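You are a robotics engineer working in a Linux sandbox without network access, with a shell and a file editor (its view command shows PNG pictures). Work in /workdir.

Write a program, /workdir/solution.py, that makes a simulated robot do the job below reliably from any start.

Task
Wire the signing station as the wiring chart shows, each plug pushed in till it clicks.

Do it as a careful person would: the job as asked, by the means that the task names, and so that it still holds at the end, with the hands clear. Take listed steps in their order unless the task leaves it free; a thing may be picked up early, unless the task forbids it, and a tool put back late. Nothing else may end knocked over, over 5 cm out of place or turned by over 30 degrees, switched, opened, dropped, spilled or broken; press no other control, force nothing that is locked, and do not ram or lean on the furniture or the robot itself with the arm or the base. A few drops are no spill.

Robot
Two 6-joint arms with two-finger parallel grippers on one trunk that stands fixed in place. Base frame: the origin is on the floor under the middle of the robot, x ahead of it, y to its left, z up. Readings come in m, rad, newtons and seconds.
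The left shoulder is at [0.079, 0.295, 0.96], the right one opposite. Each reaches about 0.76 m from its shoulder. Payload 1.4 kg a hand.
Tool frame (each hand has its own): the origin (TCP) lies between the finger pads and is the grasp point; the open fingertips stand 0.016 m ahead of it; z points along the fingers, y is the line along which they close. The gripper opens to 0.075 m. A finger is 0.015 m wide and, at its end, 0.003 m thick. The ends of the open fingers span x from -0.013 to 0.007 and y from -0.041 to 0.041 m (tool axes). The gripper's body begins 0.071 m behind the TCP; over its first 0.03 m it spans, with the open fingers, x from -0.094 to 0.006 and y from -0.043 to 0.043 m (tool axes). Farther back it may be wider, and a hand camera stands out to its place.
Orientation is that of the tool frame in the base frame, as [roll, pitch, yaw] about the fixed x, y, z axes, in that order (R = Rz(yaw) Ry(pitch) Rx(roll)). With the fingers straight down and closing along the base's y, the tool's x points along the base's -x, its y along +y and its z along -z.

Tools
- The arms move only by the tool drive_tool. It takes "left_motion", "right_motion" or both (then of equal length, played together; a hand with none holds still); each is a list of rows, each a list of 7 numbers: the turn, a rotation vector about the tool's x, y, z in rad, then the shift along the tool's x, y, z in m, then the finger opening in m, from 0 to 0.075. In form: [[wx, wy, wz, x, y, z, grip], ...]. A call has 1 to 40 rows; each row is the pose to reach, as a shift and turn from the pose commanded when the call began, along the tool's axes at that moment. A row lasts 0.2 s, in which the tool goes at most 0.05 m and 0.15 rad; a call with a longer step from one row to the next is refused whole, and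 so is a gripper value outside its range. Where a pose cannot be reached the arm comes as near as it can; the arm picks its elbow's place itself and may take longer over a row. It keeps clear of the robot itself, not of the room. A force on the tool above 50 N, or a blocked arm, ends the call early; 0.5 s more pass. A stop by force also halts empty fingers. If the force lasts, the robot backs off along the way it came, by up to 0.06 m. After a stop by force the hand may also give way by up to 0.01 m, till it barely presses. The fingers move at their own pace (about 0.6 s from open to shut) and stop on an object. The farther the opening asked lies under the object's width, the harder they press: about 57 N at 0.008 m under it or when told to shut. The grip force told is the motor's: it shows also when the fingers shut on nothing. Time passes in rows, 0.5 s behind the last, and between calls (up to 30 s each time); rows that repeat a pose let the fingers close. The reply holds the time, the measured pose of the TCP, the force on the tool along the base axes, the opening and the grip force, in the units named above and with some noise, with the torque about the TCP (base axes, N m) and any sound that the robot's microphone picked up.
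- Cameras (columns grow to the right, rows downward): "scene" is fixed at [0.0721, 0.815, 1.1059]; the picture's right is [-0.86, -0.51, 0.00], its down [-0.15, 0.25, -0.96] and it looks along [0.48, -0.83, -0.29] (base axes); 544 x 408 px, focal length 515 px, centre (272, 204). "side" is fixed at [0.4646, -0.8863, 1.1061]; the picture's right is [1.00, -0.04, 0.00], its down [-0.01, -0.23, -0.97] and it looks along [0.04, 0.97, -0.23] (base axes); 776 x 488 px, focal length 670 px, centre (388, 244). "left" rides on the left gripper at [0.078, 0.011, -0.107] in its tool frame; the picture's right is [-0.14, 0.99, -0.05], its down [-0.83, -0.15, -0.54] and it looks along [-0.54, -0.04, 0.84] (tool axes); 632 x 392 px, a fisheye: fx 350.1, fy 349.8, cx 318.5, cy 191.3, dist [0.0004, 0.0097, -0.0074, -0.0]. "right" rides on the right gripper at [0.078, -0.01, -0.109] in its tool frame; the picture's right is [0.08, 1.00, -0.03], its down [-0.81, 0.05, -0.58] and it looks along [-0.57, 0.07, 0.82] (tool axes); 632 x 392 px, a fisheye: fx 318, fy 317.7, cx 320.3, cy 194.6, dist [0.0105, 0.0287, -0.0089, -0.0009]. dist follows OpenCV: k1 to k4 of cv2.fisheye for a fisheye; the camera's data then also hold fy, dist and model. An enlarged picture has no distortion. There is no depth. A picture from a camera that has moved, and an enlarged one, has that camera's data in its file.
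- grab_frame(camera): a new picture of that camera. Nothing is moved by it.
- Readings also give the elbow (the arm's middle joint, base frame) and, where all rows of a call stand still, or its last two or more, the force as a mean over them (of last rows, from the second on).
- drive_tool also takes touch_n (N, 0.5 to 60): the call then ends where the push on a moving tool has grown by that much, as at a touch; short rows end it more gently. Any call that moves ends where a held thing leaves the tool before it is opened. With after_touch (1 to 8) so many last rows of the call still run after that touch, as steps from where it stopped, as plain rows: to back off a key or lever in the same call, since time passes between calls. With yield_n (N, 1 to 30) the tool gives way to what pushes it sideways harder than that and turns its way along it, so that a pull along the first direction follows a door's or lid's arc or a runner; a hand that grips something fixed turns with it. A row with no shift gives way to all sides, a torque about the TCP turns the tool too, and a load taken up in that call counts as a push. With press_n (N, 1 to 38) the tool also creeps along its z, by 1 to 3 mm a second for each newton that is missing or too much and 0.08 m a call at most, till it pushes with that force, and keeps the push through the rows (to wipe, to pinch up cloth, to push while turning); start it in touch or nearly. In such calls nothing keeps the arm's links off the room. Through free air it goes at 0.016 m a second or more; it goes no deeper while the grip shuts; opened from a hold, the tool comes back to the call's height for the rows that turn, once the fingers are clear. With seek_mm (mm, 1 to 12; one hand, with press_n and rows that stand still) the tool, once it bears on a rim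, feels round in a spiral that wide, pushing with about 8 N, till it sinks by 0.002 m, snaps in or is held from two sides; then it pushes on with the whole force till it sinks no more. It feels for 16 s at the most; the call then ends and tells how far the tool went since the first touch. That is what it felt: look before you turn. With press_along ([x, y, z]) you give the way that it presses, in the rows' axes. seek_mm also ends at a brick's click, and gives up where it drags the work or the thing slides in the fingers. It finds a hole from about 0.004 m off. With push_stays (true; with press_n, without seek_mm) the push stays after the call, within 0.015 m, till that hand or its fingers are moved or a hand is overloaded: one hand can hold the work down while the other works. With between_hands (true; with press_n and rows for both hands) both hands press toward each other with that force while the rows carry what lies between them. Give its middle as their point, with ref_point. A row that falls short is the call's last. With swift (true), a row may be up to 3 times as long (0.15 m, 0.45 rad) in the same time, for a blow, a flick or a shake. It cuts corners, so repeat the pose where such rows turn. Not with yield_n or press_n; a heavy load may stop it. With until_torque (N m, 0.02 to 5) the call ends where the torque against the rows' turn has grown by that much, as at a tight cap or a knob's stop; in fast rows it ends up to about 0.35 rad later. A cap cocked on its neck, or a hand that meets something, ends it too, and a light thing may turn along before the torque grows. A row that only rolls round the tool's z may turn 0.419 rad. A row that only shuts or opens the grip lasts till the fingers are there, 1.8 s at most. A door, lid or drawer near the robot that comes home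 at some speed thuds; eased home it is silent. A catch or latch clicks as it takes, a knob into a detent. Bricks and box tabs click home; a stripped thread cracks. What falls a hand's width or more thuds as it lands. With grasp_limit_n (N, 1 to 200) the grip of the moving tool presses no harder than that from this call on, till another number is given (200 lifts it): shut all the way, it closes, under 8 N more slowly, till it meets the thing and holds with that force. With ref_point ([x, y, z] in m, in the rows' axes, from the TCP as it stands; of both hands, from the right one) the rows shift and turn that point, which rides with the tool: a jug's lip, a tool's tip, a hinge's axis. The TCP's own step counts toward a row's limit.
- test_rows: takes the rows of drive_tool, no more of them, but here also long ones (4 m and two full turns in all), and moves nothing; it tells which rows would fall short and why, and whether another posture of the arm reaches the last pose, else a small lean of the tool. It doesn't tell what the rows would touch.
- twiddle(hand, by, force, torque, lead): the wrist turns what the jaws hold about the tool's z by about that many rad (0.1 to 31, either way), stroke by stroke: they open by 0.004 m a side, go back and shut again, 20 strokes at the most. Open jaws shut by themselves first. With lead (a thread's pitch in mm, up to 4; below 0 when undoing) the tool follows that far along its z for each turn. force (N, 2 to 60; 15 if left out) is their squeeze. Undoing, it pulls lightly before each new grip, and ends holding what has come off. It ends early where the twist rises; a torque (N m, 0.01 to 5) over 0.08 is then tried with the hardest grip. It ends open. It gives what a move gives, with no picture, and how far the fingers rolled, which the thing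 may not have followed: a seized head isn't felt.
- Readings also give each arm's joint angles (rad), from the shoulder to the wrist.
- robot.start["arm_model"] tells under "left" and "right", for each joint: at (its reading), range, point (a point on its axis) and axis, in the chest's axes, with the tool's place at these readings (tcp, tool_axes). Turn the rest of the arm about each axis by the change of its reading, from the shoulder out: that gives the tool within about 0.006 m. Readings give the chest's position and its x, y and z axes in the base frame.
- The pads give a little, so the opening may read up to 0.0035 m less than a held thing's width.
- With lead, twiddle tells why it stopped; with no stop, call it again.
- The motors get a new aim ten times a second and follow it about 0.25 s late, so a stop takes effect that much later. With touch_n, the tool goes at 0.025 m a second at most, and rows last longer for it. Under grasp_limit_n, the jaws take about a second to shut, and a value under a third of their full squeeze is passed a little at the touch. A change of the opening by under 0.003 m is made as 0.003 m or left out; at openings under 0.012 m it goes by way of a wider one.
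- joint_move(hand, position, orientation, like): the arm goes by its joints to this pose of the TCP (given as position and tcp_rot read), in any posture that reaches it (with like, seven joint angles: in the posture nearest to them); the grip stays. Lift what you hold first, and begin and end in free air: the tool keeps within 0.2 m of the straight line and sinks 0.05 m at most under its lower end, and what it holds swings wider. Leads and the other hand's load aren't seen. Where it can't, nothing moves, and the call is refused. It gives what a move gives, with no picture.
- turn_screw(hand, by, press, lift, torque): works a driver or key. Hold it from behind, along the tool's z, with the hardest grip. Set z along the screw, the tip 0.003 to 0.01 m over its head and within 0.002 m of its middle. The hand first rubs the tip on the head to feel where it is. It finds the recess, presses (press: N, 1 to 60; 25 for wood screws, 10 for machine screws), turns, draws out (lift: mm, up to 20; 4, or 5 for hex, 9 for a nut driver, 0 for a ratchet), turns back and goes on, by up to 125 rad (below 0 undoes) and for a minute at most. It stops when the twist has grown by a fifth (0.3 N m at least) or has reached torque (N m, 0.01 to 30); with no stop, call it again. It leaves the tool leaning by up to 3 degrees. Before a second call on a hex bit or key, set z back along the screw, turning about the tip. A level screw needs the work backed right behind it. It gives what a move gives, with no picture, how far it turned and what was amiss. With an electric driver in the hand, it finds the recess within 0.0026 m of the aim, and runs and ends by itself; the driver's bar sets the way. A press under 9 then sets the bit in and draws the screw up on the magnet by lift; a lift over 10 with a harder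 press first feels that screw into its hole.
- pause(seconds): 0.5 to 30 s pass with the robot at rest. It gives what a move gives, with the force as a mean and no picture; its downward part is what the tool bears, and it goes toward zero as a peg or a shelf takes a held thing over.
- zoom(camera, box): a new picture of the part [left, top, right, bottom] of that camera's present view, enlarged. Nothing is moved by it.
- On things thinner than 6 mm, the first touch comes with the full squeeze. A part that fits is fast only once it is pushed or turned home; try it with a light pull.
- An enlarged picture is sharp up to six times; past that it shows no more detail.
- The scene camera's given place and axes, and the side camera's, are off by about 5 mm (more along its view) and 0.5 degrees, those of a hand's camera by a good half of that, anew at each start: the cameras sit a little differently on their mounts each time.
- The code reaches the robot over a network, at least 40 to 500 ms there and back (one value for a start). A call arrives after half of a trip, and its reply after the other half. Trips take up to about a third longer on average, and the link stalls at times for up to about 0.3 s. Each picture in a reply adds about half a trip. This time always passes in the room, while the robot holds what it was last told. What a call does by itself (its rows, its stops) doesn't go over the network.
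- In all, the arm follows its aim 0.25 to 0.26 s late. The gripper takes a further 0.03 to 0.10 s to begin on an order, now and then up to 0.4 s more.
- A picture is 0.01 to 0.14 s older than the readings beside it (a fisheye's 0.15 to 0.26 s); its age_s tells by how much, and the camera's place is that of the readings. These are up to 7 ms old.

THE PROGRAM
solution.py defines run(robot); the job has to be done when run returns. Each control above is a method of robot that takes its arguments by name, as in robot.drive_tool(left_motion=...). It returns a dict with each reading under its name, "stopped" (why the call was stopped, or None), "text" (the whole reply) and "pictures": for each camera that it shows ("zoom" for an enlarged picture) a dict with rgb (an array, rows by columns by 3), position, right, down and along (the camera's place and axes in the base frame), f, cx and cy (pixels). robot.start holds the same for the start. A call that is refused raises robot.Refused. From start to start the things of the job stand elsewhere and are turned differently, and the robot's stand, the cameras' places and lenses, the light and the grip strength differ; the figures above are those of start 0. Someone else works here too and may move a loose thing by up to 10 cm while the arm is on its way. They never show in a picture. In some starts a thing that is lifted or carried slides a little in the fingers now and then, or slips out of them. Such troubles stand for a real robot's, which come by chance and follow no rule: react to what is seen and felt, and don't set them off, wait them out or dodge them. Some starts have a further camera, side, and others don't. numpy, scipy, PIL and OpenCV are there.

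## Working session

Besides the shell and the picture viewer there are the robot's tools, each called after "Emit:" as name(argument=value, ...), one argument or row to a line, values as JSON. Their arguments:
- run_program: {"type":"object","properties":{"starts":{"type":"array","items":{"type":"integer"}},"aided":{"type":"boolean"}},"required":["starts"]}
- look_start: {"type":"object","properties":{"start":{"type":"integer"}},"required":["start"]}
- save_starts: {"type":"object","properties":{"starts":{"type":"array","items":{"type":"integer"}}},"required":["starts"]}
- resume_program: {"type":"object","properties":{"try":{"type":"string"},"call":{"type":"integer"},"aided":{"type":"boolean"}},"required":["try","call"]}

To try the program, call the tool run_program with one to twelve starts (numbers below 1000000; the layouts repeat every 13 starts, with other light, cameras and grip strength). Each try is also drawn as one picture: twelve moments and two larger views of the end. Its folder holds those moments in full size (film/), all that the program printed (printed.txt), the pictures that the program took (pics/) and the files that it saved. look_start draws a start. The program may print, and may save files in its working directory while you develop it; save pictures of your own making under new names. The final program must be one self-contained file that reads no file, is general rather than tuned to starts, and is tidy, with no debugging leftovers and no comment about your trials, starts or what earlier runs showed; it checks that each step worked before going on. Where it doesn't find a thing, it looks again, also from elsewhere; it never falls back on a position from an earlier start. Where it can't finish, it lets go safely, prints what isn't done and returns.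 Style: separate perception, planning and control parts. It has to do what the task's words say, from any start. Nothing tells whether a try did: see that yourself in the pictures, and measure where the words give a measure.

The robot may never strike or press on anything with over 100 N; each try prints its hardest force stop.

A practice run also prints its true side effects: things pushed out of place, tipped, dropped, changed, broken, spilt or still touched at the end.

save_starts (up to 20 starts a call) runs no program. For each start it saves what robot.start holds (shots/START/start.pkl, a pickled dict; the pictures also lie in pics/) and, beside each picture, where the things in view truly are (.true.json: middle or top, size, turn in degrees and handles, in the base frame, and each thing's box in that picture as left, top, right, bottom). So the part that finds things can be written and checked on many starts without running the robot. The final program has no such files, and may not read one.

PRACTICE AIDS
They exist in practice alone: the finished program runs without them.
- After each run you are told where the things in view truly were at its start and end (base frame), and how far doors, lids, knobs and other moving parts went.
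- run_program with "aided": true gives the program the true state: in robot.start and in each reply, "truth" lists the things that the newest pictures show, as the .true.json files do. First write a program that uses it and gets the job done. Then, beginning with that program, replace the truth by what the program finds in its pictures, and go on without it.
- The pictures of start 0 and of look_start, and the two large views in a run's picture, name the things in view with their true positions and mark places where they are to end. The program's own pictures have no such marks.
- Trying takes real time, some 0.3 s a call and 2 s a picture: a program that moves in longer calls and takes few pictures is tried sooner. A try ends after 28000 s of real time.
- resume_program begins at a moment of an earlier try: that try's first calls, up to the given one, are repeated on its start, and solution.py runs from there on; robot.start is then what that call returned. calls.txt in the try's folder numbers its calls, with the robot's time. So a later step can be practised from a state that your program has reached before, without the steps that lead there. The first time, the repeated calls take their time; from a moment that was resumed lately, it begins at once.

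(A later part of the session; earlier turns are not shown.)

Emit:
run_program(
  starts=[26,27,28,29,30,31,32,33,34,35,36,37],
)

```text
start 26: the program crashed; ended at 9 s after 5 calls; force stops 0; side effects: none; picture: runs/021_start26/film.png
truly, at the start (base frame, m): white lead middle [0.279, 0.134, 0.741]; white plug middle [0.427, 0.01, 0.743], turned -74.0 degrees; white plug middle [0.336, 0.352, 0.743], turned -41.0 degrees; yellow lead middle [0.376, 0.261, 0.741]; yellow plug middle [0.426, 0.189, 0.744], turned -106.0 degrees; yellow plug middle [0.464, 0.3, 0.744], turned -97.0 degrees; red lead middle [0.358, -0.11, 0.74]; red plug middle [0.407, 0.068, 0.743], turned -65.0 degrees; red plug middle [0.525, -0.189, 0.743], turned -65.0 degrees; blue lead middle [0.413, -0.106, 0.741]; blue plug middle [0.449, -0.012, 0.745], turned -51.0 degrees; blue plug middle [0.495, -0.116, 0.745], turned -47.0 degrees
truly, at the end (base frame, m): white lead middle [0.279, 0.134, 0.741]; white plug middle [0.427, 0.01, 0.743], turned -74.0 degrees; white plug middle [0.336, 0.352, 0.743], turned -41.0 degrees; yellow lead middle [0.376, 0.261, 0.741]; yellow plug middle [0.426, 0.189, 0.744], turned -106.0 degrees; yellow plug middle [0.464, 0.3, 0.744], turned -97.0 degrees; red lead middle [0.358, -0.11, 0.74]; red plug middle [0.407, 0.068, 0.743], turned -65.0 degrees; red plug middle [0.525, -0.189, 0.743], turned -65.0 degrees; blue lead middle [0.413, -0.106, 0.741]; blue plug middle [0.449, -0.012, 0.745], turned -51.0 degrees; blue plug middle [0.495, -0.116, 0.745], turned -47.0 degrees
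Traceback (most recent call last):
  File "solution.py", line 1166, in run
    _OUT=open('dbg.txt','w');_ROBOT=_Logged(robot);return job(_ROBOT)
                                                          ~~~^^^^^^^^
  File "solution.py", line 1563, in run
    Job(robot).run()
    ~~~~~~~~~~~~~~^^
  File "solution.py", line 1548, in run
    self.calibrate()
    ~~~~~~~~~~~~~~^^
  File "solution.py", line 1244, in calibrate
    rec(self, picture, "s")  #DBG
    ~~~^^^^^^^^^^^^^^^^^^^^
  File "solution.py", line 1173, in rec
    _pk.dump(dict(aim=job.hand.aim,data=dict(rgb=p.rgb.astype(np.uint8),f=p.focal,cx=p.centre[0]+.5,cy=p.centre[1]+.5),side=p.side,joints=p.joints,gap=p.gap,mount=p.mount,camera=p.camera,tag=tag,scale=job.scale,n=_ROBOT.n,plugs=[(g.colour,g.pose) for g in plugs],seated={k:(g.colour,g.pose) for k,g in job.seated.items()},state=job.calibration.state,spread=job.calibration.spread,sockets=p.sockets),_PP);_PP.flush()
                                                                                                                                                                                                                                                                                                              ^^^^^^^^^^
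AttributeError: 'Job' object has no attribute 'seated'

start 27: the program crashed; ended at 9 s after 5 calls; force stops 0; side effects: none; picture: runs/021_start27/film.png
truly, at the start (base frame, m): white lead middle [0.256, 0.164, 0.744]; white plug middle [0.418, 0.098, 0.747], turned -89.0 degrees; white plug middle [0.32, 0.322, 0.747], turned -72.0 degrees; yellow lead middle [0.395, 0.176, 0.745]; yellow plug middle [0.466, 0.181, 0.748], turned -35.0 degrees; yellow plug middle [0.444, 0.23, 0.748], turned -88.0 degrees; red lead middle [0.311, -0.232, 0.745]; red plug middle [0.367, -0.066, 0.748], turned -79.0 degrees; red plug middle [0.451, -0.286, 0.747], turned -39.0 degrees; blue lead middle [0.337, -0.089, 0.745]; blue plug middle [0.43, -0.057, 0.749], turned -110.0 degrees; blue plug middle [0.376, -0.178, 0.749], turned -127.0 degrees; tumbler middle [0.514, 0.541, 0.788], turned 145.0 degrees
truly, at the end (base frame, m): white lead middle [0.256, 0.164, 0.744]; white plug middle [0.418, 0.098, 0.747], turned -89.0 degrees; white plug middle [0.32, 0.322, 0.747], turned -72.0 degrees; yellow lead middle [0.395, 0.176, 0.745]; yellow plug middle [0.466, 0.181, 0.748], turned -35.0 degrees; yellow plug middle [0.444, 0.23, 0.748], turned -88.0 degrees; red lead middle [0.311, -0.232, 0.745]; red plug middle [0.367, -0.066, 0.748], turned -79.0 degrees; red plug middle [0.451, -0.286, 0.747], turned -39.0 degrees; blue lead middle [0.337, -0.089, 0.745]; blue plug middle [0.43, -0.057, 0.749], turned -110.0 degrees; blue plug middle [0.376, -0.178, 0.749], turned -127.0 degrees; tumbler middle [0.514, 0.541, 0.788], turned 145.0 degrees
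Traceback (most recent call last):
  File "solution.py", line 1166, in run
    _OUT=open('dbg.txt','w');_ROBOT=_Logged(robot);return job(_ROBOT)
                                                          ~~~^^^^^^^^
  File "solution.py", line 1563, in run
    Job(robot).run()
    ~~~~~~~~~~~~~~^^
  File "solution.py", line 1548, in run
    self.calibrate()
    ~~~~~~~~~~~~~~^^
  File "solution.py", line 1244, in calibrate
    rec(self, picture, "s")  #DBG
    ~~~^^^^^^^^^^^^^^^^^^^^
  File "solution.py", line 1173, in rec
    _pk.dump(dict(aim=job.hand.aim,data=dict(rgb=p.rgb.astype(np.uint8),f=p.focal,cx=p.centre[0]+.5,cy=p.centre[1]+.5),side=p.side,joints=p.joints,gap=p.gap,mount=p.mount,camera=p.camera,tag=tag,scale=job.scale,n=_ROBOT.n,plugs=[(g.colour,g.pose) for g in plugs],seated={k:(g.colour,g.pose) for k,g in job.seated.items()},state=job.calibration.state,spread=job.calibration.spread,sockets=p.sockets),_PP);_PP.flush()
                                                                                                                                                                                                                                                                                                              ^^^^^^^^^^
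AttributeError: 'Job' object has no attribute 'seated'

start 28: the program crashed; ended at 8 s after 5 calls; force stops 0; side effects: none; picture: runs/021_start28/film.png
truly, at the start (base frame, m): white lead middle [0.317, 0.135, 0.752]; white plug middle [0.321, -0.05, 0.755], turned -141.0 degrees; white plug middle [0.446, 0.152, 0.755], turned -144.0 degrees; yellow lead middle [0.361, 0.065, 0.752]; yellow plug middle [0.388, -0.006, 0.755], turned -113.0 degrees; yellow plug middle [0.429, 0.04, 0.755], turned -160.0 degrees; red lead middle [0.261, -0.211, 0.752]; red plug middle [0.43, -0.128, 0.755], turned -104.0 degrees; red plug middle [0.318, -0.387, 0.755], turned -130.0 degrees; blue lead middle [0.376, -0.233, 0.753]; blue plug middle [0.456, -0.243, 0.756], turned -135.0 degrees; blue plug middle [0.403, -0.325, 0.756], turned -147.0 degrees; tumbler middle [0.645, -0.429, 0.796], turned 89.0 degrees
truly, at the end (base frame, m): white lead middle [0.317, 0.135, 0.752]; white plug middle [0.321, -0.05, 0.755], turned -141.0 degrees; white plug middle [0.446, 0.152, 0.755], turned -144.0 degrees; yellow lead middle [0.361, 0.065, 0.752]; yellow plug middle [0.388, -0.006, 0.755], turned -113.0 degrees; yellow plug middle [0.429, 0.04, 0.755], turned -160.0 degrees; red lead middle [0.261, -0.211, 0.752]; red plug middle [0.43, -0.128, 0.755], turned -104.0 degrees; red plug middle [0.318, -0.387, 0.755], turned -130.0 degrees; blue lead middle [0.376, -0.233, 0.753]; blue plug middle [0.456, -0.243, 0.756], turned -135.0 degrees; blue plug middle [0.403, -0.325, 0.756], turned -147.0 degrees
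Traceback (most recent call last):
  File "solution.py", line 1166, in run
    _OUT=open('dbg.txt','w');_ROBOT=_Logged(robot);return job(_ROBOT)
                                                          ~~~^^^^^^^^
  File "solution.py", line 1563, in run
    Job(robot).run()
    ~~~~~~~~~~~~~~^^
  File "solution.py", line 1548, in run
    self.calibrate()
    ~~~~~~~~~~~~~~^^
  File "solution.py", line 1244, in calibrate
    rec(self, picture, "s")  #DBG
    ~~~^^^^^^^^^^^^^^^^^^^^
  File "solution.py", line 1173, in rec
    _pk.dump(dict(aim=job.hand.aim,data=dict(rgb=p.rgb.astype(np.uint8),f=p.focal,cx=p.centre[0]+.5,cy=p.centre[1]+.5),side=p.side,joints=p.joints,gap=p.gap,mount=p.mount,camera=p.camera,tag=tag,scale=job.scale,n=_ROBOT.n,plugs=[(g.colour,g.pose) for g in plugs],seated={k:(g.colour,g.pose) for k,g in job.seated.items()},state=job.calibration.state,spread=job.calibration.spread,sockets=p.sockets),_PP);_PP.flush()
                                                                                                                                                                                                                                                                                                              ^^^^^^^^^^
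AttributeError: 'Job' object has no attribute 'seated'

start 29: the program crashed; ended at 7 s after 5 calls; force stops 0; side effects: none; picture: runs/021_start29/film.png
truly, at the start (base frame, m): white lead middle [0.287, 0.313, 0.739]; white plug middle [0.444, 0.196, 0.742], turned -87.0 degrees; white plug middle [0.374, 0.437, 0.742], turned -93.0 degrees; yellow lead middle [0.349, 0.331, 0.739]; yellow plug middle [0.423, 0.301, 0.742], turned -72.0 degrees; yellow plug middle [0.416, 0.397, 0.742], turned -71.0 degrees; red lead middle [0.433, 0.011, 0.739]; red plug middle [0.541, 0.151, 0.742], turned -134.0 degrees; red plug middle [0.506, -0.141, 0.742], turned -67.0 degrees; blue lead middle [0.453, -0.015, 0.741]; blue plug middle [0.52, 0.011, 0.743], turned -113.0 degrees; blue plug middle [0.531, -0.032, 0.743], turned -65.0 degrees; toilet cleaner bottle middle [0.681, -0.33, 0.87], turned -167.0 degrees; tumbler middle [0.392, 0.667, 0.782], turned 18.0 degrees
truly, at the end (base frame, m): white lead middle [0.287, 0.313, 0.739]; white plug middle [0.444, 0.196, 0.742], turned -87.0 degrees; white plug middle [0.374, 0.437, 0.742], turned -93.0 degrees; yellow lead middle [0.349, 0.331, 0.739]; yellow plug middle [0.423, 0.301, 0.742], turned -72.0 degrees; yellow plug middle [0.416, 0.397, 0.742], turned -71.0 degrees; red lead middle [0.433, 0.011, 0.739]; red plug middle [0.541, 0.151, 0.742], turned -134.0 degrees; red plug middle [0.506, -0.141, 0.742], turned -67.0 degrees; blue lead middle [0.453, -0.015, 0.741]; blue plug middle [0.52, 0.011, 0.743], turned -113.0 degrees; blue plug middle [0.531, -0.032, 0.743], turned -65.0 degrees; toilet cleaner bottle middle [0.681, -0.33, 0.87], turned -167.0 degrees
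Traceback (most recent call last):
  File "solution.py", line 1166, in run
    _OUT=open('dbg.txt','w');_ROBOT=_Logged(robot);return job(_ROBOT)
                                                          ~~~^^^^^^^^
  File "solution.py", line 1563, in run
    Job(robot).run()
    ~~~~~~~~~~~~~~^^
  File "solution.py", line 1548, in run
    self.calibrate()
    ~~~~~~~~~~~~~~^^
  File "solution.py", line 1244, in calibrate
    rec(self, picture, "s")  #DBG
    ~~~^^^^^^^^^^^^^^^^^^^^
  File "solution.py", line 1173, in rec
    _pk.dump(dict(aim=job.hand.aim,data=dict(rgb=p.rgb.astype(np.uint8),f=p.focal,cx=p.centre[0]+.5,cy=p.centre[1]+.5),side=p.side,joints=p.joints,gap=p.gap,mount=p.mount,camera=p.camera,tag=tag,scale=job.scale,n=_ROBOT.n,plugs=[(g.colour,g.pose) for g in plugs],seated={k:(g.colour,g.pose) for k,g in job.seated.items()},state=job.calibration.state,spread=job.calibration.spread,sockets=p.sockets),_PP);_PP.flush()
                                                                                                                                                                                                                                                                                                              ^^^^^^^^^^
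AttributeError: 'Job' object has no attribute 'seated'

start 30: the program crashed; ended at 8 s after 5 calls; force stops 0; side effects: none; picture: runs/021_start30/film.png
truly, at the start (base frame, m): white lead middle [0.271, 0.286, 0.749]; white plug middle [0.464, 0.259, 0.752], turned -60.0 degrees; white plug middle [0.296, 0.428, 0.752], turned -79.0 degrees; yellow lead middle [0.324, 0.274, 0.749]; yellow plug middle [0.404, 0.304, 0.752], turned -32.0 degrees; yellow plug middle [0.329, 0.36, 0.752], turned -39.0 degrees; red lead middle [0.297, -0.041, 0.749]; red plug middle [0.329, 0.098, 0.752], turned -94.0 degrees; red plug middle [0.485, -0.179, 0.752], turned -105.0 degrees; blue lead middle [0.385, 0.048, 0.749]; blue plug middle [0.456, 0.074, 0.753], turned -112.0 degrees; blue plug middle [0.46, 0.015, 0.753], turned -75.0 degrees; oven cleaner can middle [0.559, -0.354, 0.854], turned -18.0 degrees
truly, at the end (base frame, m): white lead middle [0.271, 0.286, 0.749]; white plug middle [0.464, 0.259, 0.752], turned -60.0 degrees; white plug middle [0.296, 0.428, 0.752], turned -79.0 degrees; yellow lead middle [0.324, 0.274, 0.749]; yellow plug middle [0.404, 0.304, 0.752], turned -32.0 degrees; yellow plug middle [0.329, 0.36, 0.752], turned -39.0 degrees; red lead middle [0.297, -0.041, 0.749]; red plug middle [0.329, 0.098, 0.752], turned -94.0 degrees; red plug middle [0.485, -0.179, 0.752], turned -105.0 degrees; blue lead middle [0.385, 0.048, 0.749]; blue plug middle [0.456, 0.074, 0.753], turned -112.0 degrees; blue plug middle [0.46, 0.015, 0.753], turned -75.0 degrees; oven cleaner can middle [0.559, -0.354, 0.854], turned -18.0 degrees
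Traceback (most recent call last):
  File "solution.py", line 1166, in run
    _OUT=open('dbg.txt','w');_ROBOT=_Logged(robot);return job(_ROBOT)
                                                          ~~~^^^^^^^^
  File "solution.py", line 1563, in run
    Job(robot).run()
    ~~~~~~~~~~~~~~^^
  File "solution.py", line 1548, in run
    self.calibrate()
    ~~~~~~~~~~~~~~^^
  File "solution.py", line 1244, in calibrate
    rec(self, picture, "s")  #DBG
    ~~~^^^^^^^^^^^^^^^^^^^^
  File "solution.py", line 1173, in rec
    _pk.dump(dict(aim=job.hand.aim,data=dict(rgb=p.rgb.astype(np.uint8),f=p.focal,cx=p.centre[0]+.5,cy=p.centre[1]+.5),side=p.side,joints=p.joints,gap=p.gap,mount=p.mount,camera=p.camera,tag=tag,scale=job.scale,n=_ROBOT.n,plugs=[(g.colour,g.pose) for g in plugs],seated={k:(g.colour,g.pose) for k,g in job.seated.items()},state=job.calibration.state,spread=job.calibration.spread,sockets=p.sockets),_PP);_PP.flush()
                                                                                                                                                                                                                                                                                                              ^^^^^^^^^^
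AttributeError: 'Job' object has no attribute 'seated'

start 31: the program crashed; ended at 8 s after 5 calls; force stops 0; side effects: none; picture: runs/021_start31/film.png
truly, at the start (base frame, m): white lead middle [0.445, 0.165, 0.751]; white plug middle [0.458, 0.0, 0.754], turned -120.0 degrees; white plug middle [0.544, 0.257, 0.754], turned -109.0 degrees; yellow lead middle [0.337, 0.107, 0.752]; yellow plug middle [0.363, 0.023, 0.755], turned -145.0 degrees; yellow plug middle [0.414, 0.085, 0.755], turned -136.0 degrees; red lead middle [0.252, -0.175, 0.751]; red plug middle [0.442, -0.093, 0.754], turned -102.0 degrees; red plug middle [0.262, -0.369, 0.754], turned -131.0 degrees; blue lead middle [0.348, -0.242, 0.752]; blue plug middle [0.422, -0.291, 0.756], turned -162.0 degrees; blue plug middle [0.339, -0.325, 0.756], turned -143.0 degrees
truly, at the end (base frame, m): white lead middle [0.445, 0.165, 0.751]; white plug middle [0.458, 0.0, 0.754], turned -120.0 degrees; white plug middle [0.544, 0.257, 0.754], turned -109.0 degrees; yellow lead middle [0.337, 0.107, 0.752]; yellow plug middle [0.363, 0.023, 0.755], turned -145.0 degrees; yellow plug middle [0.414, 0.085, 0.755], turned -136.0 degrees; red lead middle [0.252, -0.175, 0.751]; red plug middle [0.442, -0.093, 0.754], turned -102.0 degrees; red plug middle [0.262, -0.369, 0.754], turned -131.0 degrees; blue lead middle [0.348, -0.242, 0.752]; blue plug middle [0.422, -0.291, 0.756], turned -162.0 degrees; blue plug middle [0.339, -0.325, 0.756], turned -143.0 degrees
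Traceback (most recent call last):
  File "solution.py", line 1166, in run
    _OUT=open('dbg.txt','w');_ROBOT=_Logged(robot);return job(_ROBOT)
                                                          ~~~^^^^^^^^
  File "solution.py", line 1563, in run
    Job(robot).run()
    ~~~~~~~~~~~~~~^^
  File "solution.py", line 1548, in run
    self.calibrate()
    ~~~~~~~~~~~~~~^^
  File "solution.py", line 1244, in calibrate
    rec(self, picture, "s")  #DBG
    ~~~^^^^^^^^^^^^^^^^^^^^
  File "solution.py", line 1173, in rec
    _pk.dump(dict(aim=job.hand.aim,data=dict(rgb=p.rgb.astype(np.uint8),f=p.focal,cx=p.centre[0]+.5,cy=p.centre[1]+.5),side=p.side,joints=p.joints,gap=p.gap,mount=p.mount,camera=p.camera,tag=tag,scale=job.scale,n=_ROBOT.n,plugs=[(g.colour,g.pose) for g in plugs],seated={k:(g.colour,g.pose) for k,g in job.seated.items()},state=job.calibration.state,spread=job.calibration.spread,sockets=p.sockets),_PP);_PP.flush()
                                                                                                                                                                                                                                                                                                              ^^^^^^^^^^
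AttributeError: 'Job' object has no attribute 'seated'

start 32: the program crashed; ended at 8 s after 5 calls; force stops 0; side effects: none; picture: runs/021_start32/film.png
truly, at the start (base frame, m): white lead middle [0.211, 0.267, 0.736]; white plug middle [0.337, 0.157, 0.739], turned -68.0 degrees; white plug middle [0.31, 0.381, 0.739], turned -119.0 degrees; yellow lead middle [0.339, 0.265, 0.737]; yellow plug middle [0.416, 0.251, 0.74], turned -63.0 degrees; yellow plug middle [0.402, 0.304, 0.74], turned -99.0 degrees; red lead middle [0.323, -0.102, 0.736]; red plug middle [0.39, 0.048, 0.739], turned -80.0 degrees; red plug middle [0.492, -0.182, 0.739], turned -74.0 degrees; blue lead middle [0.371, -0.074, 0.737]; blue plug middle [0.42, -0.001, 0.741], turned -81.0 degrees; blue plug middle [0.461, -0.103, 0.741], turned -72.0 degrees; cream cleaner middle [0.475, 0.645, 0.841], turned -36.0 degrees
truly, at the end (base frame, m): white lead middle [0.211, 0.267, 0.736]; white plug middle [0.337, 0.157, 0.739], turned -68.0 degrees; white plug middle [0.31, 0.381, 0.739], turned -119.0 degrees; yellow lead middle [0.339, 0.265, 0.737]; yellow plug middle [0.416, 0.251, 0.74], turned -63.0 degrees; yellow plug middle [0.402, 0.304, 0.74], turned -99.0 degrees; red lead middle [0.323, -0.102, 0.736]; red plug middle [0.39, 0.048, 0.739], turned -80.0 degrees; red plug middle [0.492, -0.182, 0.739], turned -74.0 degrees; blue lead middle [0.371, -0.074, 0.737]; blue plug middle [0.42, -0.001, 0.741], turned -81.0 degrees; blue plug middle [0.461, -0.103, 0.741], turned -72.0 degrees
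Traceback (most recent call last):
  File "solution.py", line 1166, in run
    _OUT=open('dbg.txt','w');_ROBOT=_Logged(robot);return job(_ROBOT)
                                                          ~~~^^^^^^^^
  File "solution.py", line 1563, in run
    Job(robot).run()
    ~~~~~~~~~~~~~~^^
  File "solution.py", line 1548, in run
    self.calibrate()
    ~~~~~~~~~~~~~~^^
  File "solution.py", line 1244, in calibrate
    rec(self, picture, "s")  #DBG
    ~~~^^^^^^^^^^^^^^^^^^^^
  File "solution.py", line 1173, in rec
    _pk.dump(dict(aim=job.hand.aim,data=dict(rgb=p.rgb.astype(np.uint8),f=p.focal,cx=p.centre[0]+.5,cy=p.centre[1]+.5),side=p.side,joints=p.joints,gap=p.gap,mount=p.mount,camera=p.camera,tag=tag,scale=job.scale,n=_ROBOT.n,plugs=[(g.colour,g.pose) for g in plugs],seated={k:(g.colour,g.pose) for k,g in job.seated.items()},state=job.calibration.state,spread=job.calibration.spread,sockets=p.sockets),_PP);_PP.flush()
                                                                                                                                                                                                                                                                                                              ^^^^^^^^^^
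AttributeError: 'Job' object has no attribute 'seated'

start 33: the program crashed; ended at 9 s after 5 calls; force stops 0; side effects: none; picture: runs/021_start33/film.png
truly, at the start (base frame, m): white lead middle [0.323, 0.365, 0.747]; white plug middle [0.342, 0.18, 0.75], turned -115.0 degrees; white plug middle [0.484, 0.409, 0.75], turned -151.0 degrees; yellow lead middle [0.356, 0.307, 0.747]; yellow plug middle [0.398, 0.236, 0.75], turned -109.0 degrees; yellow plug middle [0.447, 0.326, 0.75], turned -110.0 degrees; red lead middle [0.307, -0.072, 0.747]; red plug middle [0.402, 0.119, 0.75], turned -61.0 degrees; red plug middle [0.415, -0.158, 0.75], turned -47.0 degrees; blue lead middle [0.351, 0.026, 0.748]; blue plug middle [0.443, 0.037, 0.751], turned -121.0 degrees; blue plug middle [0.384, -0.06, 0.751], turned -120.0 degrees
truly, at the end (base frame, m): white lead middle [0.323, 0.365, 0.747]; white plug middle [0.342, 0.18, 0.75], turned -115.0 degrees; white plug middle [0.484, 0.409, 0.75], turned -151.0 degrees; yellow lead middle [0.356, 0.307, 0.747]; yellow plug middle [0.398, 0.236, 0.75], turned -109.0 degrees; yellow plug middle [0.447, 0.326, 0.75], turned -110.0 degrees; red lead middle [0.307, -0.072, 0.747]; red plug middle [0.402, 0.119, 0.75], turned -61.0 degrees; red plug middle [0.415, -0.158, 0.75], turned -47.0 degrees; blue lead middle [0.351, 0.026, 0.748]; blue plug middle [0.443, 0.037, 0.751], turned -121.0 degrees; blue plug middle [0.384, -0.06, 0.751], turned -120.0 degrees
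Traceback (most recent call last):
  File "solution.py", line 1166, in run
    _OUT=open('dbg.txt','w');_ROBOT=_Logged(robot);return job(_ROBOT)
                                                          ~~~^^^^^^^^
  File "solution.py", line 1563, in run
    Job(robot).run()
    ~~~~~~~~~~~~~~^^
  File "solution.py", line 1548, in run
    self.calibrate()
    ~~~~~~~~~~~~~~^^
  File "solution.py", line 1244, in calibrate
    rec(self, picture, "s")  #DBG
    ~~~^^^^^^^^^^^^^^^^^^^^
  File "solution.py", line 1173, in rec
    _pk.dump(dict(aim=job.hand.aim,data=dict(rgb=p.rgb.astype(np.uint8),f=p.focal,cx=p.centre[0]+.5,cy=p.centre[1]+.5),side=p.side,joints=p.joints,gap=p.gap,mount=p.mount,camera=p.camera,tag=tag,scale=job.scale,n=_ROBOT.n,plugs=[(g.colour,g.pose) for g in plugs],seated={k:(g.colour,g.pose) for k,g in job.seated.items()},state=job.calibration.state,spread=job.calibration.spread,sockets=p.sockets),_PP);_PP.flush()
                                                                                                                                                                                                                                                                                                              ^^^^^^^^^^
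AttributeError: 'Job' object has no attribute 'seated'

start 34: the program crashed; ended at 8 s after 5 calls; force stops 0; side effects: none; picture: runs/021_start34/film.png
truly, at the start (base frame, m): white lead middle [0.273, 0.195, 0.746]; white plug middle [0.438, 0.116, 0.748], turned -88.0 degrees; white plug middle [0.348, 0.34, 0.748], turned -77.0 degrees; yellow lead middle [0.371, 0.151, 0.746]; yellow plug middle [0.419, 0.058, 0.749], turned -122.0 degrees; yellow plug middle [0.45, 0.205, 0.749], turned -97.0 degrees; red lead middle [0.262, -0.156, 0.745]; red plug middle [0.318, -0.012, 0.748], turned -78.0 degrees; red plug middle [0.44, -0.217, 0.748], turned -70.0 degrees; blue lead middle [0.359, -0.125, 0.746]; blue plug middle [0.443, -0.079, 0.75], turned -96.0 degrees; blue plug middle [0.419, -0.195, 0.75], turned -100.0 degrees; vacuum flask middle [0.494, 0.53, 0.875], turned -61.0 degrees
truly, at the end (base frame, m): white lead middle [0.273, 0.195, 0.746]; white plug middle [0.438, 0.116, 0.748], turned -88.0 degrees; white plug middle [0.348, 0.34, 0.748], turned -77.0 degrees; yellow lead middle [0.371, 0.151, 0.746]; yellow plug middle [0.419, 0.058, 0.749], turned -122.0 degrees; yellow plug middle [0.45, 0.205, 0.749], turned -97.0 degrees; red lead middle [0.262, -0.156, 0.745]; red plug middle [0.318, -0.012, 0.748], turned -78.0 degrees; red plug middle [0.44, -0.217, 0.748], turned -70.0 degrees; blue lead middle [0.359, -0.125, 0.746]; blue plug middle [0.443, -0.079, 0.75], turned -96.0 degrees; blue plug middle [0.419, -0.195, 0.75], turned -100.0 degrees; vacuum flask middle [0.494, 0.53, 0.875], turned -61.0 degrees
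Traceback (most recent call last):
  File "solution.py", line 1166, in run
    _OUT=open('dbg.txt','w');_ROBOT=_Logged(robot);return job(_ROBOT)
                                                          ~~~^^^^^^^^
  File "solution.py", line 1563, in run
    Job(robot).run()
    ~~~~~~~~~~~~~~^^
  File "solution.py", line 1548, in run
    self.calibrate()
    ~~~~~~~~~~~~~~^^
  File "solution.py", line 1244, in calibrate
    rec(self, picture, "s")  #DBG
    ~~~^^^^^^^^^^^^^^^^^^^^
  File "solution.py", line 1173, in rec
    _pk.dump(dict(aim=job.hand.aim,data=dict(rgb=p.rgb.astype(np.uint8),f=p.focal,cx=p.centre[0]+.5,cy=p.centre[1]+.5),side=p.side,joints=p.joints,gap=p.gap,mount=p.mount,camera=p.camera,tag=tag,scale=job.scale,n=_ROBOT.n,plugs=[(g.colour,g.pose) for g in plugs],seated={k:(g.colour,g.pose) for k,g in job.seated.items()},state=job.calibration.state,spread=job.calibration.spread,sockets=p.sockets),_PP);_PP.flush()
                                                                                                                                                                                                                                                                                                              ^^^^^^^^^^
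AttributeError: 'Job' object has no attribute 'seated'

start 35: the program crashed; ended at 10 s after 5 calls; force stops 0; side effects: none; picture: runs/021_start35/film.png
truly, at the start (base frame, m): white lead middle [0.317, 0.118, 0.744]; white plug middle [0.382, -0.064, 0.747], turned -98.0 degrees; white plug middle [0.452, 0.302, 0.747], turned -73.0 degrees; yellow lead middle [0.372, 0.038, 0.745]; yellow plug middle [0.467, 0.008, 0.748], turned -97.0 degrees; yellow plug middle [0.418, 0.069, 0.748], turned -98.0 degrees; red lead middle [0.216, -0.222, 0.744]; red plug middle [0.351, -0.131, 0.747], turned -103.0 degrees; red plug middle [0.321, -0.378, 0.747], turned -123.0 degrees; blue lead middle [0.314, -0.202, 0.745]; blue plug middle [0.386, -0.166, 0.749], turned -108.0 degrees; blue plug middle [0.383, -0.276, 0.749], turned -114.0 degrees; wiring chart middle [0.729, -0.175, 0.908], turned -98.0 degrees; toilet cleaner bottle middle [0.618, -0.555, 0.875], turned -61.0 degrees
truly, at the end (base frame, m): white lead middle [0.317, 0.118, 0.744]; white plug middle [0.382, -0.064, 0.747], turned -98.0 degrees; white plug middle [0.452, 0.302, 0.747], turned -73.0 degrees; yellow lead middle [0.372, 0.038, 0.745]; yellow plug middle [0.467, 0.008, 0.748], turned -97.0 degrees; yellow plug middle [0.418, 0.069, 0.748], turned -98.0 degrees; red lead middle [0.216, -0.222, 0.744]; red plug middle [0.351, -0.131, 0.747], turned -103.0 degrees; red plug middle [0.321, -0.378, 0.747], turned -123.0 degrees; blue lead middle [0.314, -0.202, 0.745]; blue plug middle [0.386, -0.166, 0.749], turned -108.0 degrees; blue plug middle [0.383, -0.276, 0.749], turned -114.0 degrees
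Traceback (most recent call last):
  File "solution.py", line 1166, in run
    _OUT=open('dbg.txt','w');_ROBOT=_Logged(robot);return job(_ROBOT)
                                                          ~~~^^^^^^^^
  File "solution.py", line 1563, in run
    Job(robot).run()
    ~~~~~~~~~~~~~~^^
  File "solution.py", line 1548, in run
    self.calibrate()
    ~~~~~~~~~~~~~~^^
  File "solution.py", line 1244, in calibrate
    rec(self, picture, "s")  #DBG
    ~~~^^^^^^^^^^^^^^^^^^^^
  File "solution.py", line 1173, in rec
    _pk.dump(dict(aim=job.hand.aim,data=dict(rgb=p.rgb.astype(np.uint8),f=p.focal,cx=p.centre[0]+.5,cy=p.centre[1]+.5),side=p.side,joints=p.joints,gap=p.gap,mount=p.mount,camera=p.camera,tag=tag,scale=job.scale,n=_ROBOT.n,plugs=[(g.colour,g.pose) for g in plugs],seated={k:(g.colour,g.pose) for k,g in job.seated.items()},state=job.calibration.state,spread=job.calibration.spread,sockets=p.sockets),_PP);_PP.flush()
                                                                                                                                                                                                                                                                                                              ^^^^^^^^^^
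AttributeError: 'Job' object has no attribute 'seated'

start 36: the program crashed; ended at 8 s after 5 calls; force stops 0; side effects: none; picture: runs/021_start36/film.png
truly, at the start (base frame, m): white lead middle [0.276, 0.159, 0.741]; white plug middle [0.412, 0.004, 0.744], turned -105.0 degrees; white plug middle [0.378, 0.267, 0.744], turned -114.0 degrees; yellow lead middle [0.279, 0.124, 0.742]; yellow plug middle [0.363, 0.09, 0.745], turned -86.0 degrees; yellow plug middle [0.33, 0.203, 0.745], turned -61.0 degrees; red lead middle [0.245, -0.234, 0.741]; red plug middle [0.306, -0.074, 0.744], turned -111.0 degrees; red plug middle [0.381, -0.426, 0.744], turned -120.0 degrees; blue lead middle [0.338, -0.209, 0.742]; blue plug middle [0.405, -0.176, 0.746], turned -120.0 degrees; blue plug middle [0.41, -0.243, 0.746], turned -67.0 degrees; wiring chart middle [0.747, -0.064, 0.898], turned -89.0 degrees
truly, at the end (base frame, m): white lead middle [0.276, 0.159, 0.741]; white plug middle [0.412, 0.004, 0.744], turned -105.0 degrees; white plug middle [0.378, 0.267, 0.744], turned -114.0 degrees; yellow lead middle [0.279, 0.124, 0.742]; yellow plug middle [0.363, 0.09, 0.745], turned -86.0 degrees; yellow plug middle [0.33, 0.203, 0.745], turned -61.0 degrees; red lead middle [0.245, -0.234, 0.741]; red plug middle [0.306, -0.074, 0.744], turned -111.0 degrees; red plug middle [0.381, -0.426, 0.744], turned -120.0 degrees; blue lead middle [0.338, -0.209, 0.742]; blue plug middle [0.405, -0.176, 0.746], turned -120.0 degrees; blue plug middle [0.41, -0.243, 0.746], turned -67.0 degrees
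Traceback (most recent call last):
  File "solution.py", line 1166, in run
    _OUT=open('dbg.txt','w');_ROBOT=_Logged(robot);return job(_ROBOT)
                                                          ~~~^^^^^^^^
  File "solution.py", line 1563, in run
    Job(robot).run()
    ~~~~~~~~~~~~~~^^
  File "solution.py", line 1548, in run
    self.calibrate()
    ~~~~~~~~~~~~~~^^
  File "solution.py", line 1244, in calibrate
    rec(self, picture, "s")  #DBG
    ~~~^^^^^^^^^^^^^^^^^^^^
  File "solution.py", line 1173, in rec
    _pk.dump(dict(aim=job.hand.aim,data=dict(rgb=p.rgb.astype(np.uint8),f=p.focal,cx=p.centre[0]+.5,cy=p.centre[1]+.5),side=p.side,joints=p.joints,gap=p.gap,mount=p.mount,camera=p.camera,tag=tag,scale=job.scale,n=_ROBOT.n,plugs=[(g.colour,g.pose) for g in plugs],seated={k:(g.colour,g.pose) for k,g in job.seated.items()},state=job.calibration.state,spread=job.calibration.spread,sockets=p.sockets),_PP);_PP.flush()
                                                                                                                                                                                                                                                                                                              ^^^^^^^^^^
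AttributeError: 'Job' object has no attribute 'seated'

start 37: the program crashed; ended at 7 s after 5 calls; force stops 0; side effects: none; picture: runs/021_start37/film.png
truly, at the start (base frame, m): white lead middle [0.224, 0.285, 0.735]; white plug middle [0.321, 0.134, 0.738], turned -87.0 degrees; white plug middle [0.353, 0.381, 0.738], turned -122.0 degrees; yellow lead middle [0.329, 0.278, 0.735]; yellow plug middle [0.399, 0.244, 0.739], turned -86.0 degrees; yellow plug middle [0.406, 0.33, 0.739], turned -76.0 degrees; red lead middle [0.275, -0.13, 0.735]; red plug middle [0.35, 0.028, 0.738], turned -76.0 degrees; red plug middle [0.428, -0.241, 0.738], turned -62.0 degrees; blue lead middle [0.364, -0.083, 0.736]; blue plug middle [0.397, 0.01, 0.74], turned -49.0 degrees; blue plug middle [0.435, -0.075, 0.74], turned -26.0 degrees; wiring chart middle [0.715, 0.211, 0.893], turned -74.0 degrees
truly, at the end (base frame, m): white lead middle [0.224, 0.285, 0.735]; white plug middle [0.321, 0.134, 0.738], turned -87.0 degrees; white plug middle [0.353, 0.381, 0.738], turned -122.0 degrees; yellow lead middle [0.329, 0.278, 0.735]; yellow plug middle [0.399, 0.244, 0.739], turned -86.0 degrees; yellow plug middle [0.406, 0.33, 0.739], turned -76.0 degrees; red lead middle [0.275, -0.13, 0.735]; red plug middle [0.35, 0.028, 0.738], turned -76.0 degrees; red plug middle [0.428, -0.241, 0.738], turned -62.0 degrees; blue lead middle [0.364, -0.083, 0.736]; blue plug middle [0.397, 0.01, 0.74], turned -49.0 degrees; blue plug middle [0.435, -0.075, 0.74], turned -26.0 degrees; wiring chart middle [0.715, 0.211, 0.893], turned -74.0 degrees
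Traceback (most recent call last):
  File "solution.py", line 1166, in run
    _OUT=open('dbg.txt','w');_ROBOT=_Logged(robot);return job(_ROBOT)
                                                          ~~~^^^^^^^^
  File "solution.py", line 1563, in run
    Job(robot).run()
    ~~~~~~~~~~~~~~^^
  File "solution.py", line 1548, in run
    self.calibrate()
    ~~~~~~~~~~~~~~^^
  File "solution.py", line 1244, in calibrate
    rec(self, picture, "s")  #DBG
    ~~~^^^^^^^^^^^^^^^^^^^^
  File "solution.py", line 1173, in rec
    _pk.dump(dict(aim=job.hand.aim,data=dict(rgb=p.rgb.astype(np.uint8),f=p.focal,cx=p.centre[0]+.5,cy=p.centre[1]+.5),side=p.side,joints=p.joints,gap=p.gap,mount=p.mount,camera=p.camera,tag=tag,scale=job.scale,n=_ROBOT.n,plugs=[(g.colour,g.pose) for g in plugs],seated={k:(g.colour,g.pose) for k,g in job.seated.items()},state=job.calibration.state,spread=job.calibration.spread,sockets=p.sockets),_PP);_PP.flush()
                                                                                                                                                                                                                                                                                                              ^^^^^^^^^^
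AttributeError: 'Job' object has no attribute 'seated'
```

```bash
cd /workdir && ls && ls dev dev/src && cat dev/dbg.py && cat dev/build.sh && cat dev/x_resume.py && wc -l dev/src/*
```

```text
dev
pics
runs
shots
solution.py
start0
v
dev:
an1.py
an2.py
an3.py
an4.py
an5.py
an6.py
an7.py
an8.py
ba3.py
base.py
bl.py
bl2.py
bl3.py
build.sh
dbg.py
dims.py
edge.py
geo.py
ih.py
ih2.py
ih3.py
kin.py
lay.py
lg.sh
mont.py
om.py
pd.py
pu.py
pv.py
pz.py
sfm.py
sfm2.py
sm.py
sol.py
sol_old.py
src
src_011
src_020
sub.py
sw.py
t1.py
tr.py
w.py
w2.py
x1.py
x2.py
x3.py
x4.py
x5.py
x6.py
x_common.py
x_resume.py
x_sweep.py

dev/src:
a_geom.py
b_shapes.py
c_percept.py
d_plugs.py
e_plan.py
f_control.py
g_job.py

# ---- development wrapper ----
import pickle as _pk, sys as _sys, time as _time
_OUT=None
def dbg(*a):
    if _OUT is not None:
        with np.printoptions(linewidth=200,suppress=True,precision=3): print(f'[{_ROBOT.n}]',*a,file=_OUT,flush=True)
class _Logged:
    def __init__(s,robot): s.robot=robot;s.start=robot.start;s.Refused=robot.Refused;s.n=0;s.f=open('log.pkl','wb');_pk.dump(robot.start,s.f)
    def __getattr__(s,name):
        def call(**kw):
            s.n+=1
            try: r=getattr(s.robot,name)(**kw)
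            except s.Refused as e: _pk.dump((name,kw,str(e)),s.f);dbg('REFUSED',name,e);raise
            _pk.dump((name,kw,{k:v for k,v in r.items() if k!='pictures'}),s.f);s.f.flush()
            odd={k:v for k,v in r.items() if v and not k.startswith(('left_','right_','chest','time','text','truth','pictures','taken','stops so')) and 'joints allow' not in k and 'f, cx' not in k}
            if odd and name!='test_rows': dbg('REPLY',name,odd)
            return r
        return call
def _wrap(job):
    def run(robot):
        global _OUT,_ROBOT
        _OUT=open('dbg.txt','w');_ROBOT=_Logged(robot);return job(_ROBOT)
    return run
def ypr(P): return np.degrees(Rotation.from_matrix(P[:3,:3]).as_euler('xyz'))
_PP=None
def rec(job,p,tag,plugs=()):
    global _PP
    _PP=_PP or open('pp.pkl','wb')
    _pk.dump(dict(aim=job.hand.aim,data=dict(rgb=p.rgb.astype(np.uint8),f=p.focal,cx=p.centre[0]+.5,cy=p.centre[1]+.5),side=p.side,joints=p.joints,gap=p.gap,mount=p.mount,camera=p.camera,tag=tag,scale=job.scale,n=_ROBOT.n,plugs=[(g.colour,g.pose) for g in plugs],seated={k:(g.colour,g.pose) for k,g in job.seated.items()},state=job.calibration.state,spread=job.calibration.spread,sockets=p.sockets),_PP);_PP.flush()
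def dbg_held(job,p,g):
    m=min((socket_middle(k,job.scale) for k in range(8)),key=lambda m:abs(m[1]-g.tip[1]));h=job.hand
    nominal=hand_pose([-.004,0,.0028-g.half[2]],0,.45)@frame(origin=-FINGERTIP)
    dbg('  HELD',round(p.fitting,2),'tip',(g.tip-m)*1e3,'rpy',ypr(g.pose),'inhand',difference(nominal@job.held.pose,np.eye(4))*np.repeat([1e3,57.3],3),'kin',(apply(h.pose,job.held.tip)-m)*1e3,'F',h.force)
#!/bin/bash
# build.sh : debug build -> dev/sol.py and solution.py ; build.sh final : without the #DBG lines
cd /workdir; cat dev/src/[a-f]*.py dev/dbg.py dev/src/[g-z]*.py > dev/sol.py
if [ "$1" = final ]; then cat dev/src/*.py | grep -v '#DBG' > solution.py; else cat dev/sol.py "$@" > solution.py; fi
python -c "import ast;ast.parse(open('solution.py').read())"; python -m pyflakes solution.py 2>/dev/null; wc -l solution.py
def _stream(f):
    f=open(f,'rb')
    while True:
        try: yield _pk.load(f)
        except EOFError: return
def resumed(robot,cands):
    "the Job as it stood at a recorded picture (run, call)"
    run_,n=next((r,n) for r,n in cands if abs(float(open(f'/workdir/runs/{r}/calls.txt').read().split('\n')[n-1].split()[1])-robot.start['time_s'])<.06)
    e=next(e for e in _stream(f'/workdir/runs/{run_}/pp.pkl') if e['n']==n);L=list(_stream(f'/workdir/runs/{run_}/log.pkl'));robot.start=L[0];job=Job(robot);C=job.calibration;C.state,C.spread=e['state'],e['spread']
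    last={}
    for o in _stream(f'/workdir/runs/{run_}/pp.pkl'):
        if o['n']>n: break
        last[o['side']]=o['mount']
    for h in job.hands:
        h.mount=last[h.side]
        for name,kw,r in L[1:n+1]:
            if name=='drive_tool' and h.side+'_motion' in kw:
                row=kw[h.side+'_motion'][-1];h.read(r);h.grip=row[6]
                h.command=h.arm.forward(h.joints)[0] if r['stopped'] or 'out of reach' in r['text'] else h.command@frame(rotation(row[:3]),row[3:6]);h.aim=h.arm.solve(h.command,h.joints)
        if h.side==e['side']: job.hand=h;h.joints=e['joints']
    job.wiring="white yellow yellow white red blue blue red".split();job.seated={k:Plug(c,C.scale,P) for k,(c,P) in e['seated'].items()}
    if e['tag']=='held': c,P=e['plugs'][0];job.held=Plug(c,C.scale,e['mount']@inverse(e['camera'])@P)
    dbg('RESUMED',run_,n);return job
  154 dev/src/a_geom.py
  167 dev/src/b_shapes.py
  365 dev/src/c_percept.py
  156 dev/src/d_plugs.py
  127 dev/src/e_plan.py
  174 dev/src/f_control.py
  386 dev/src/g_job.py
 1529 total
```

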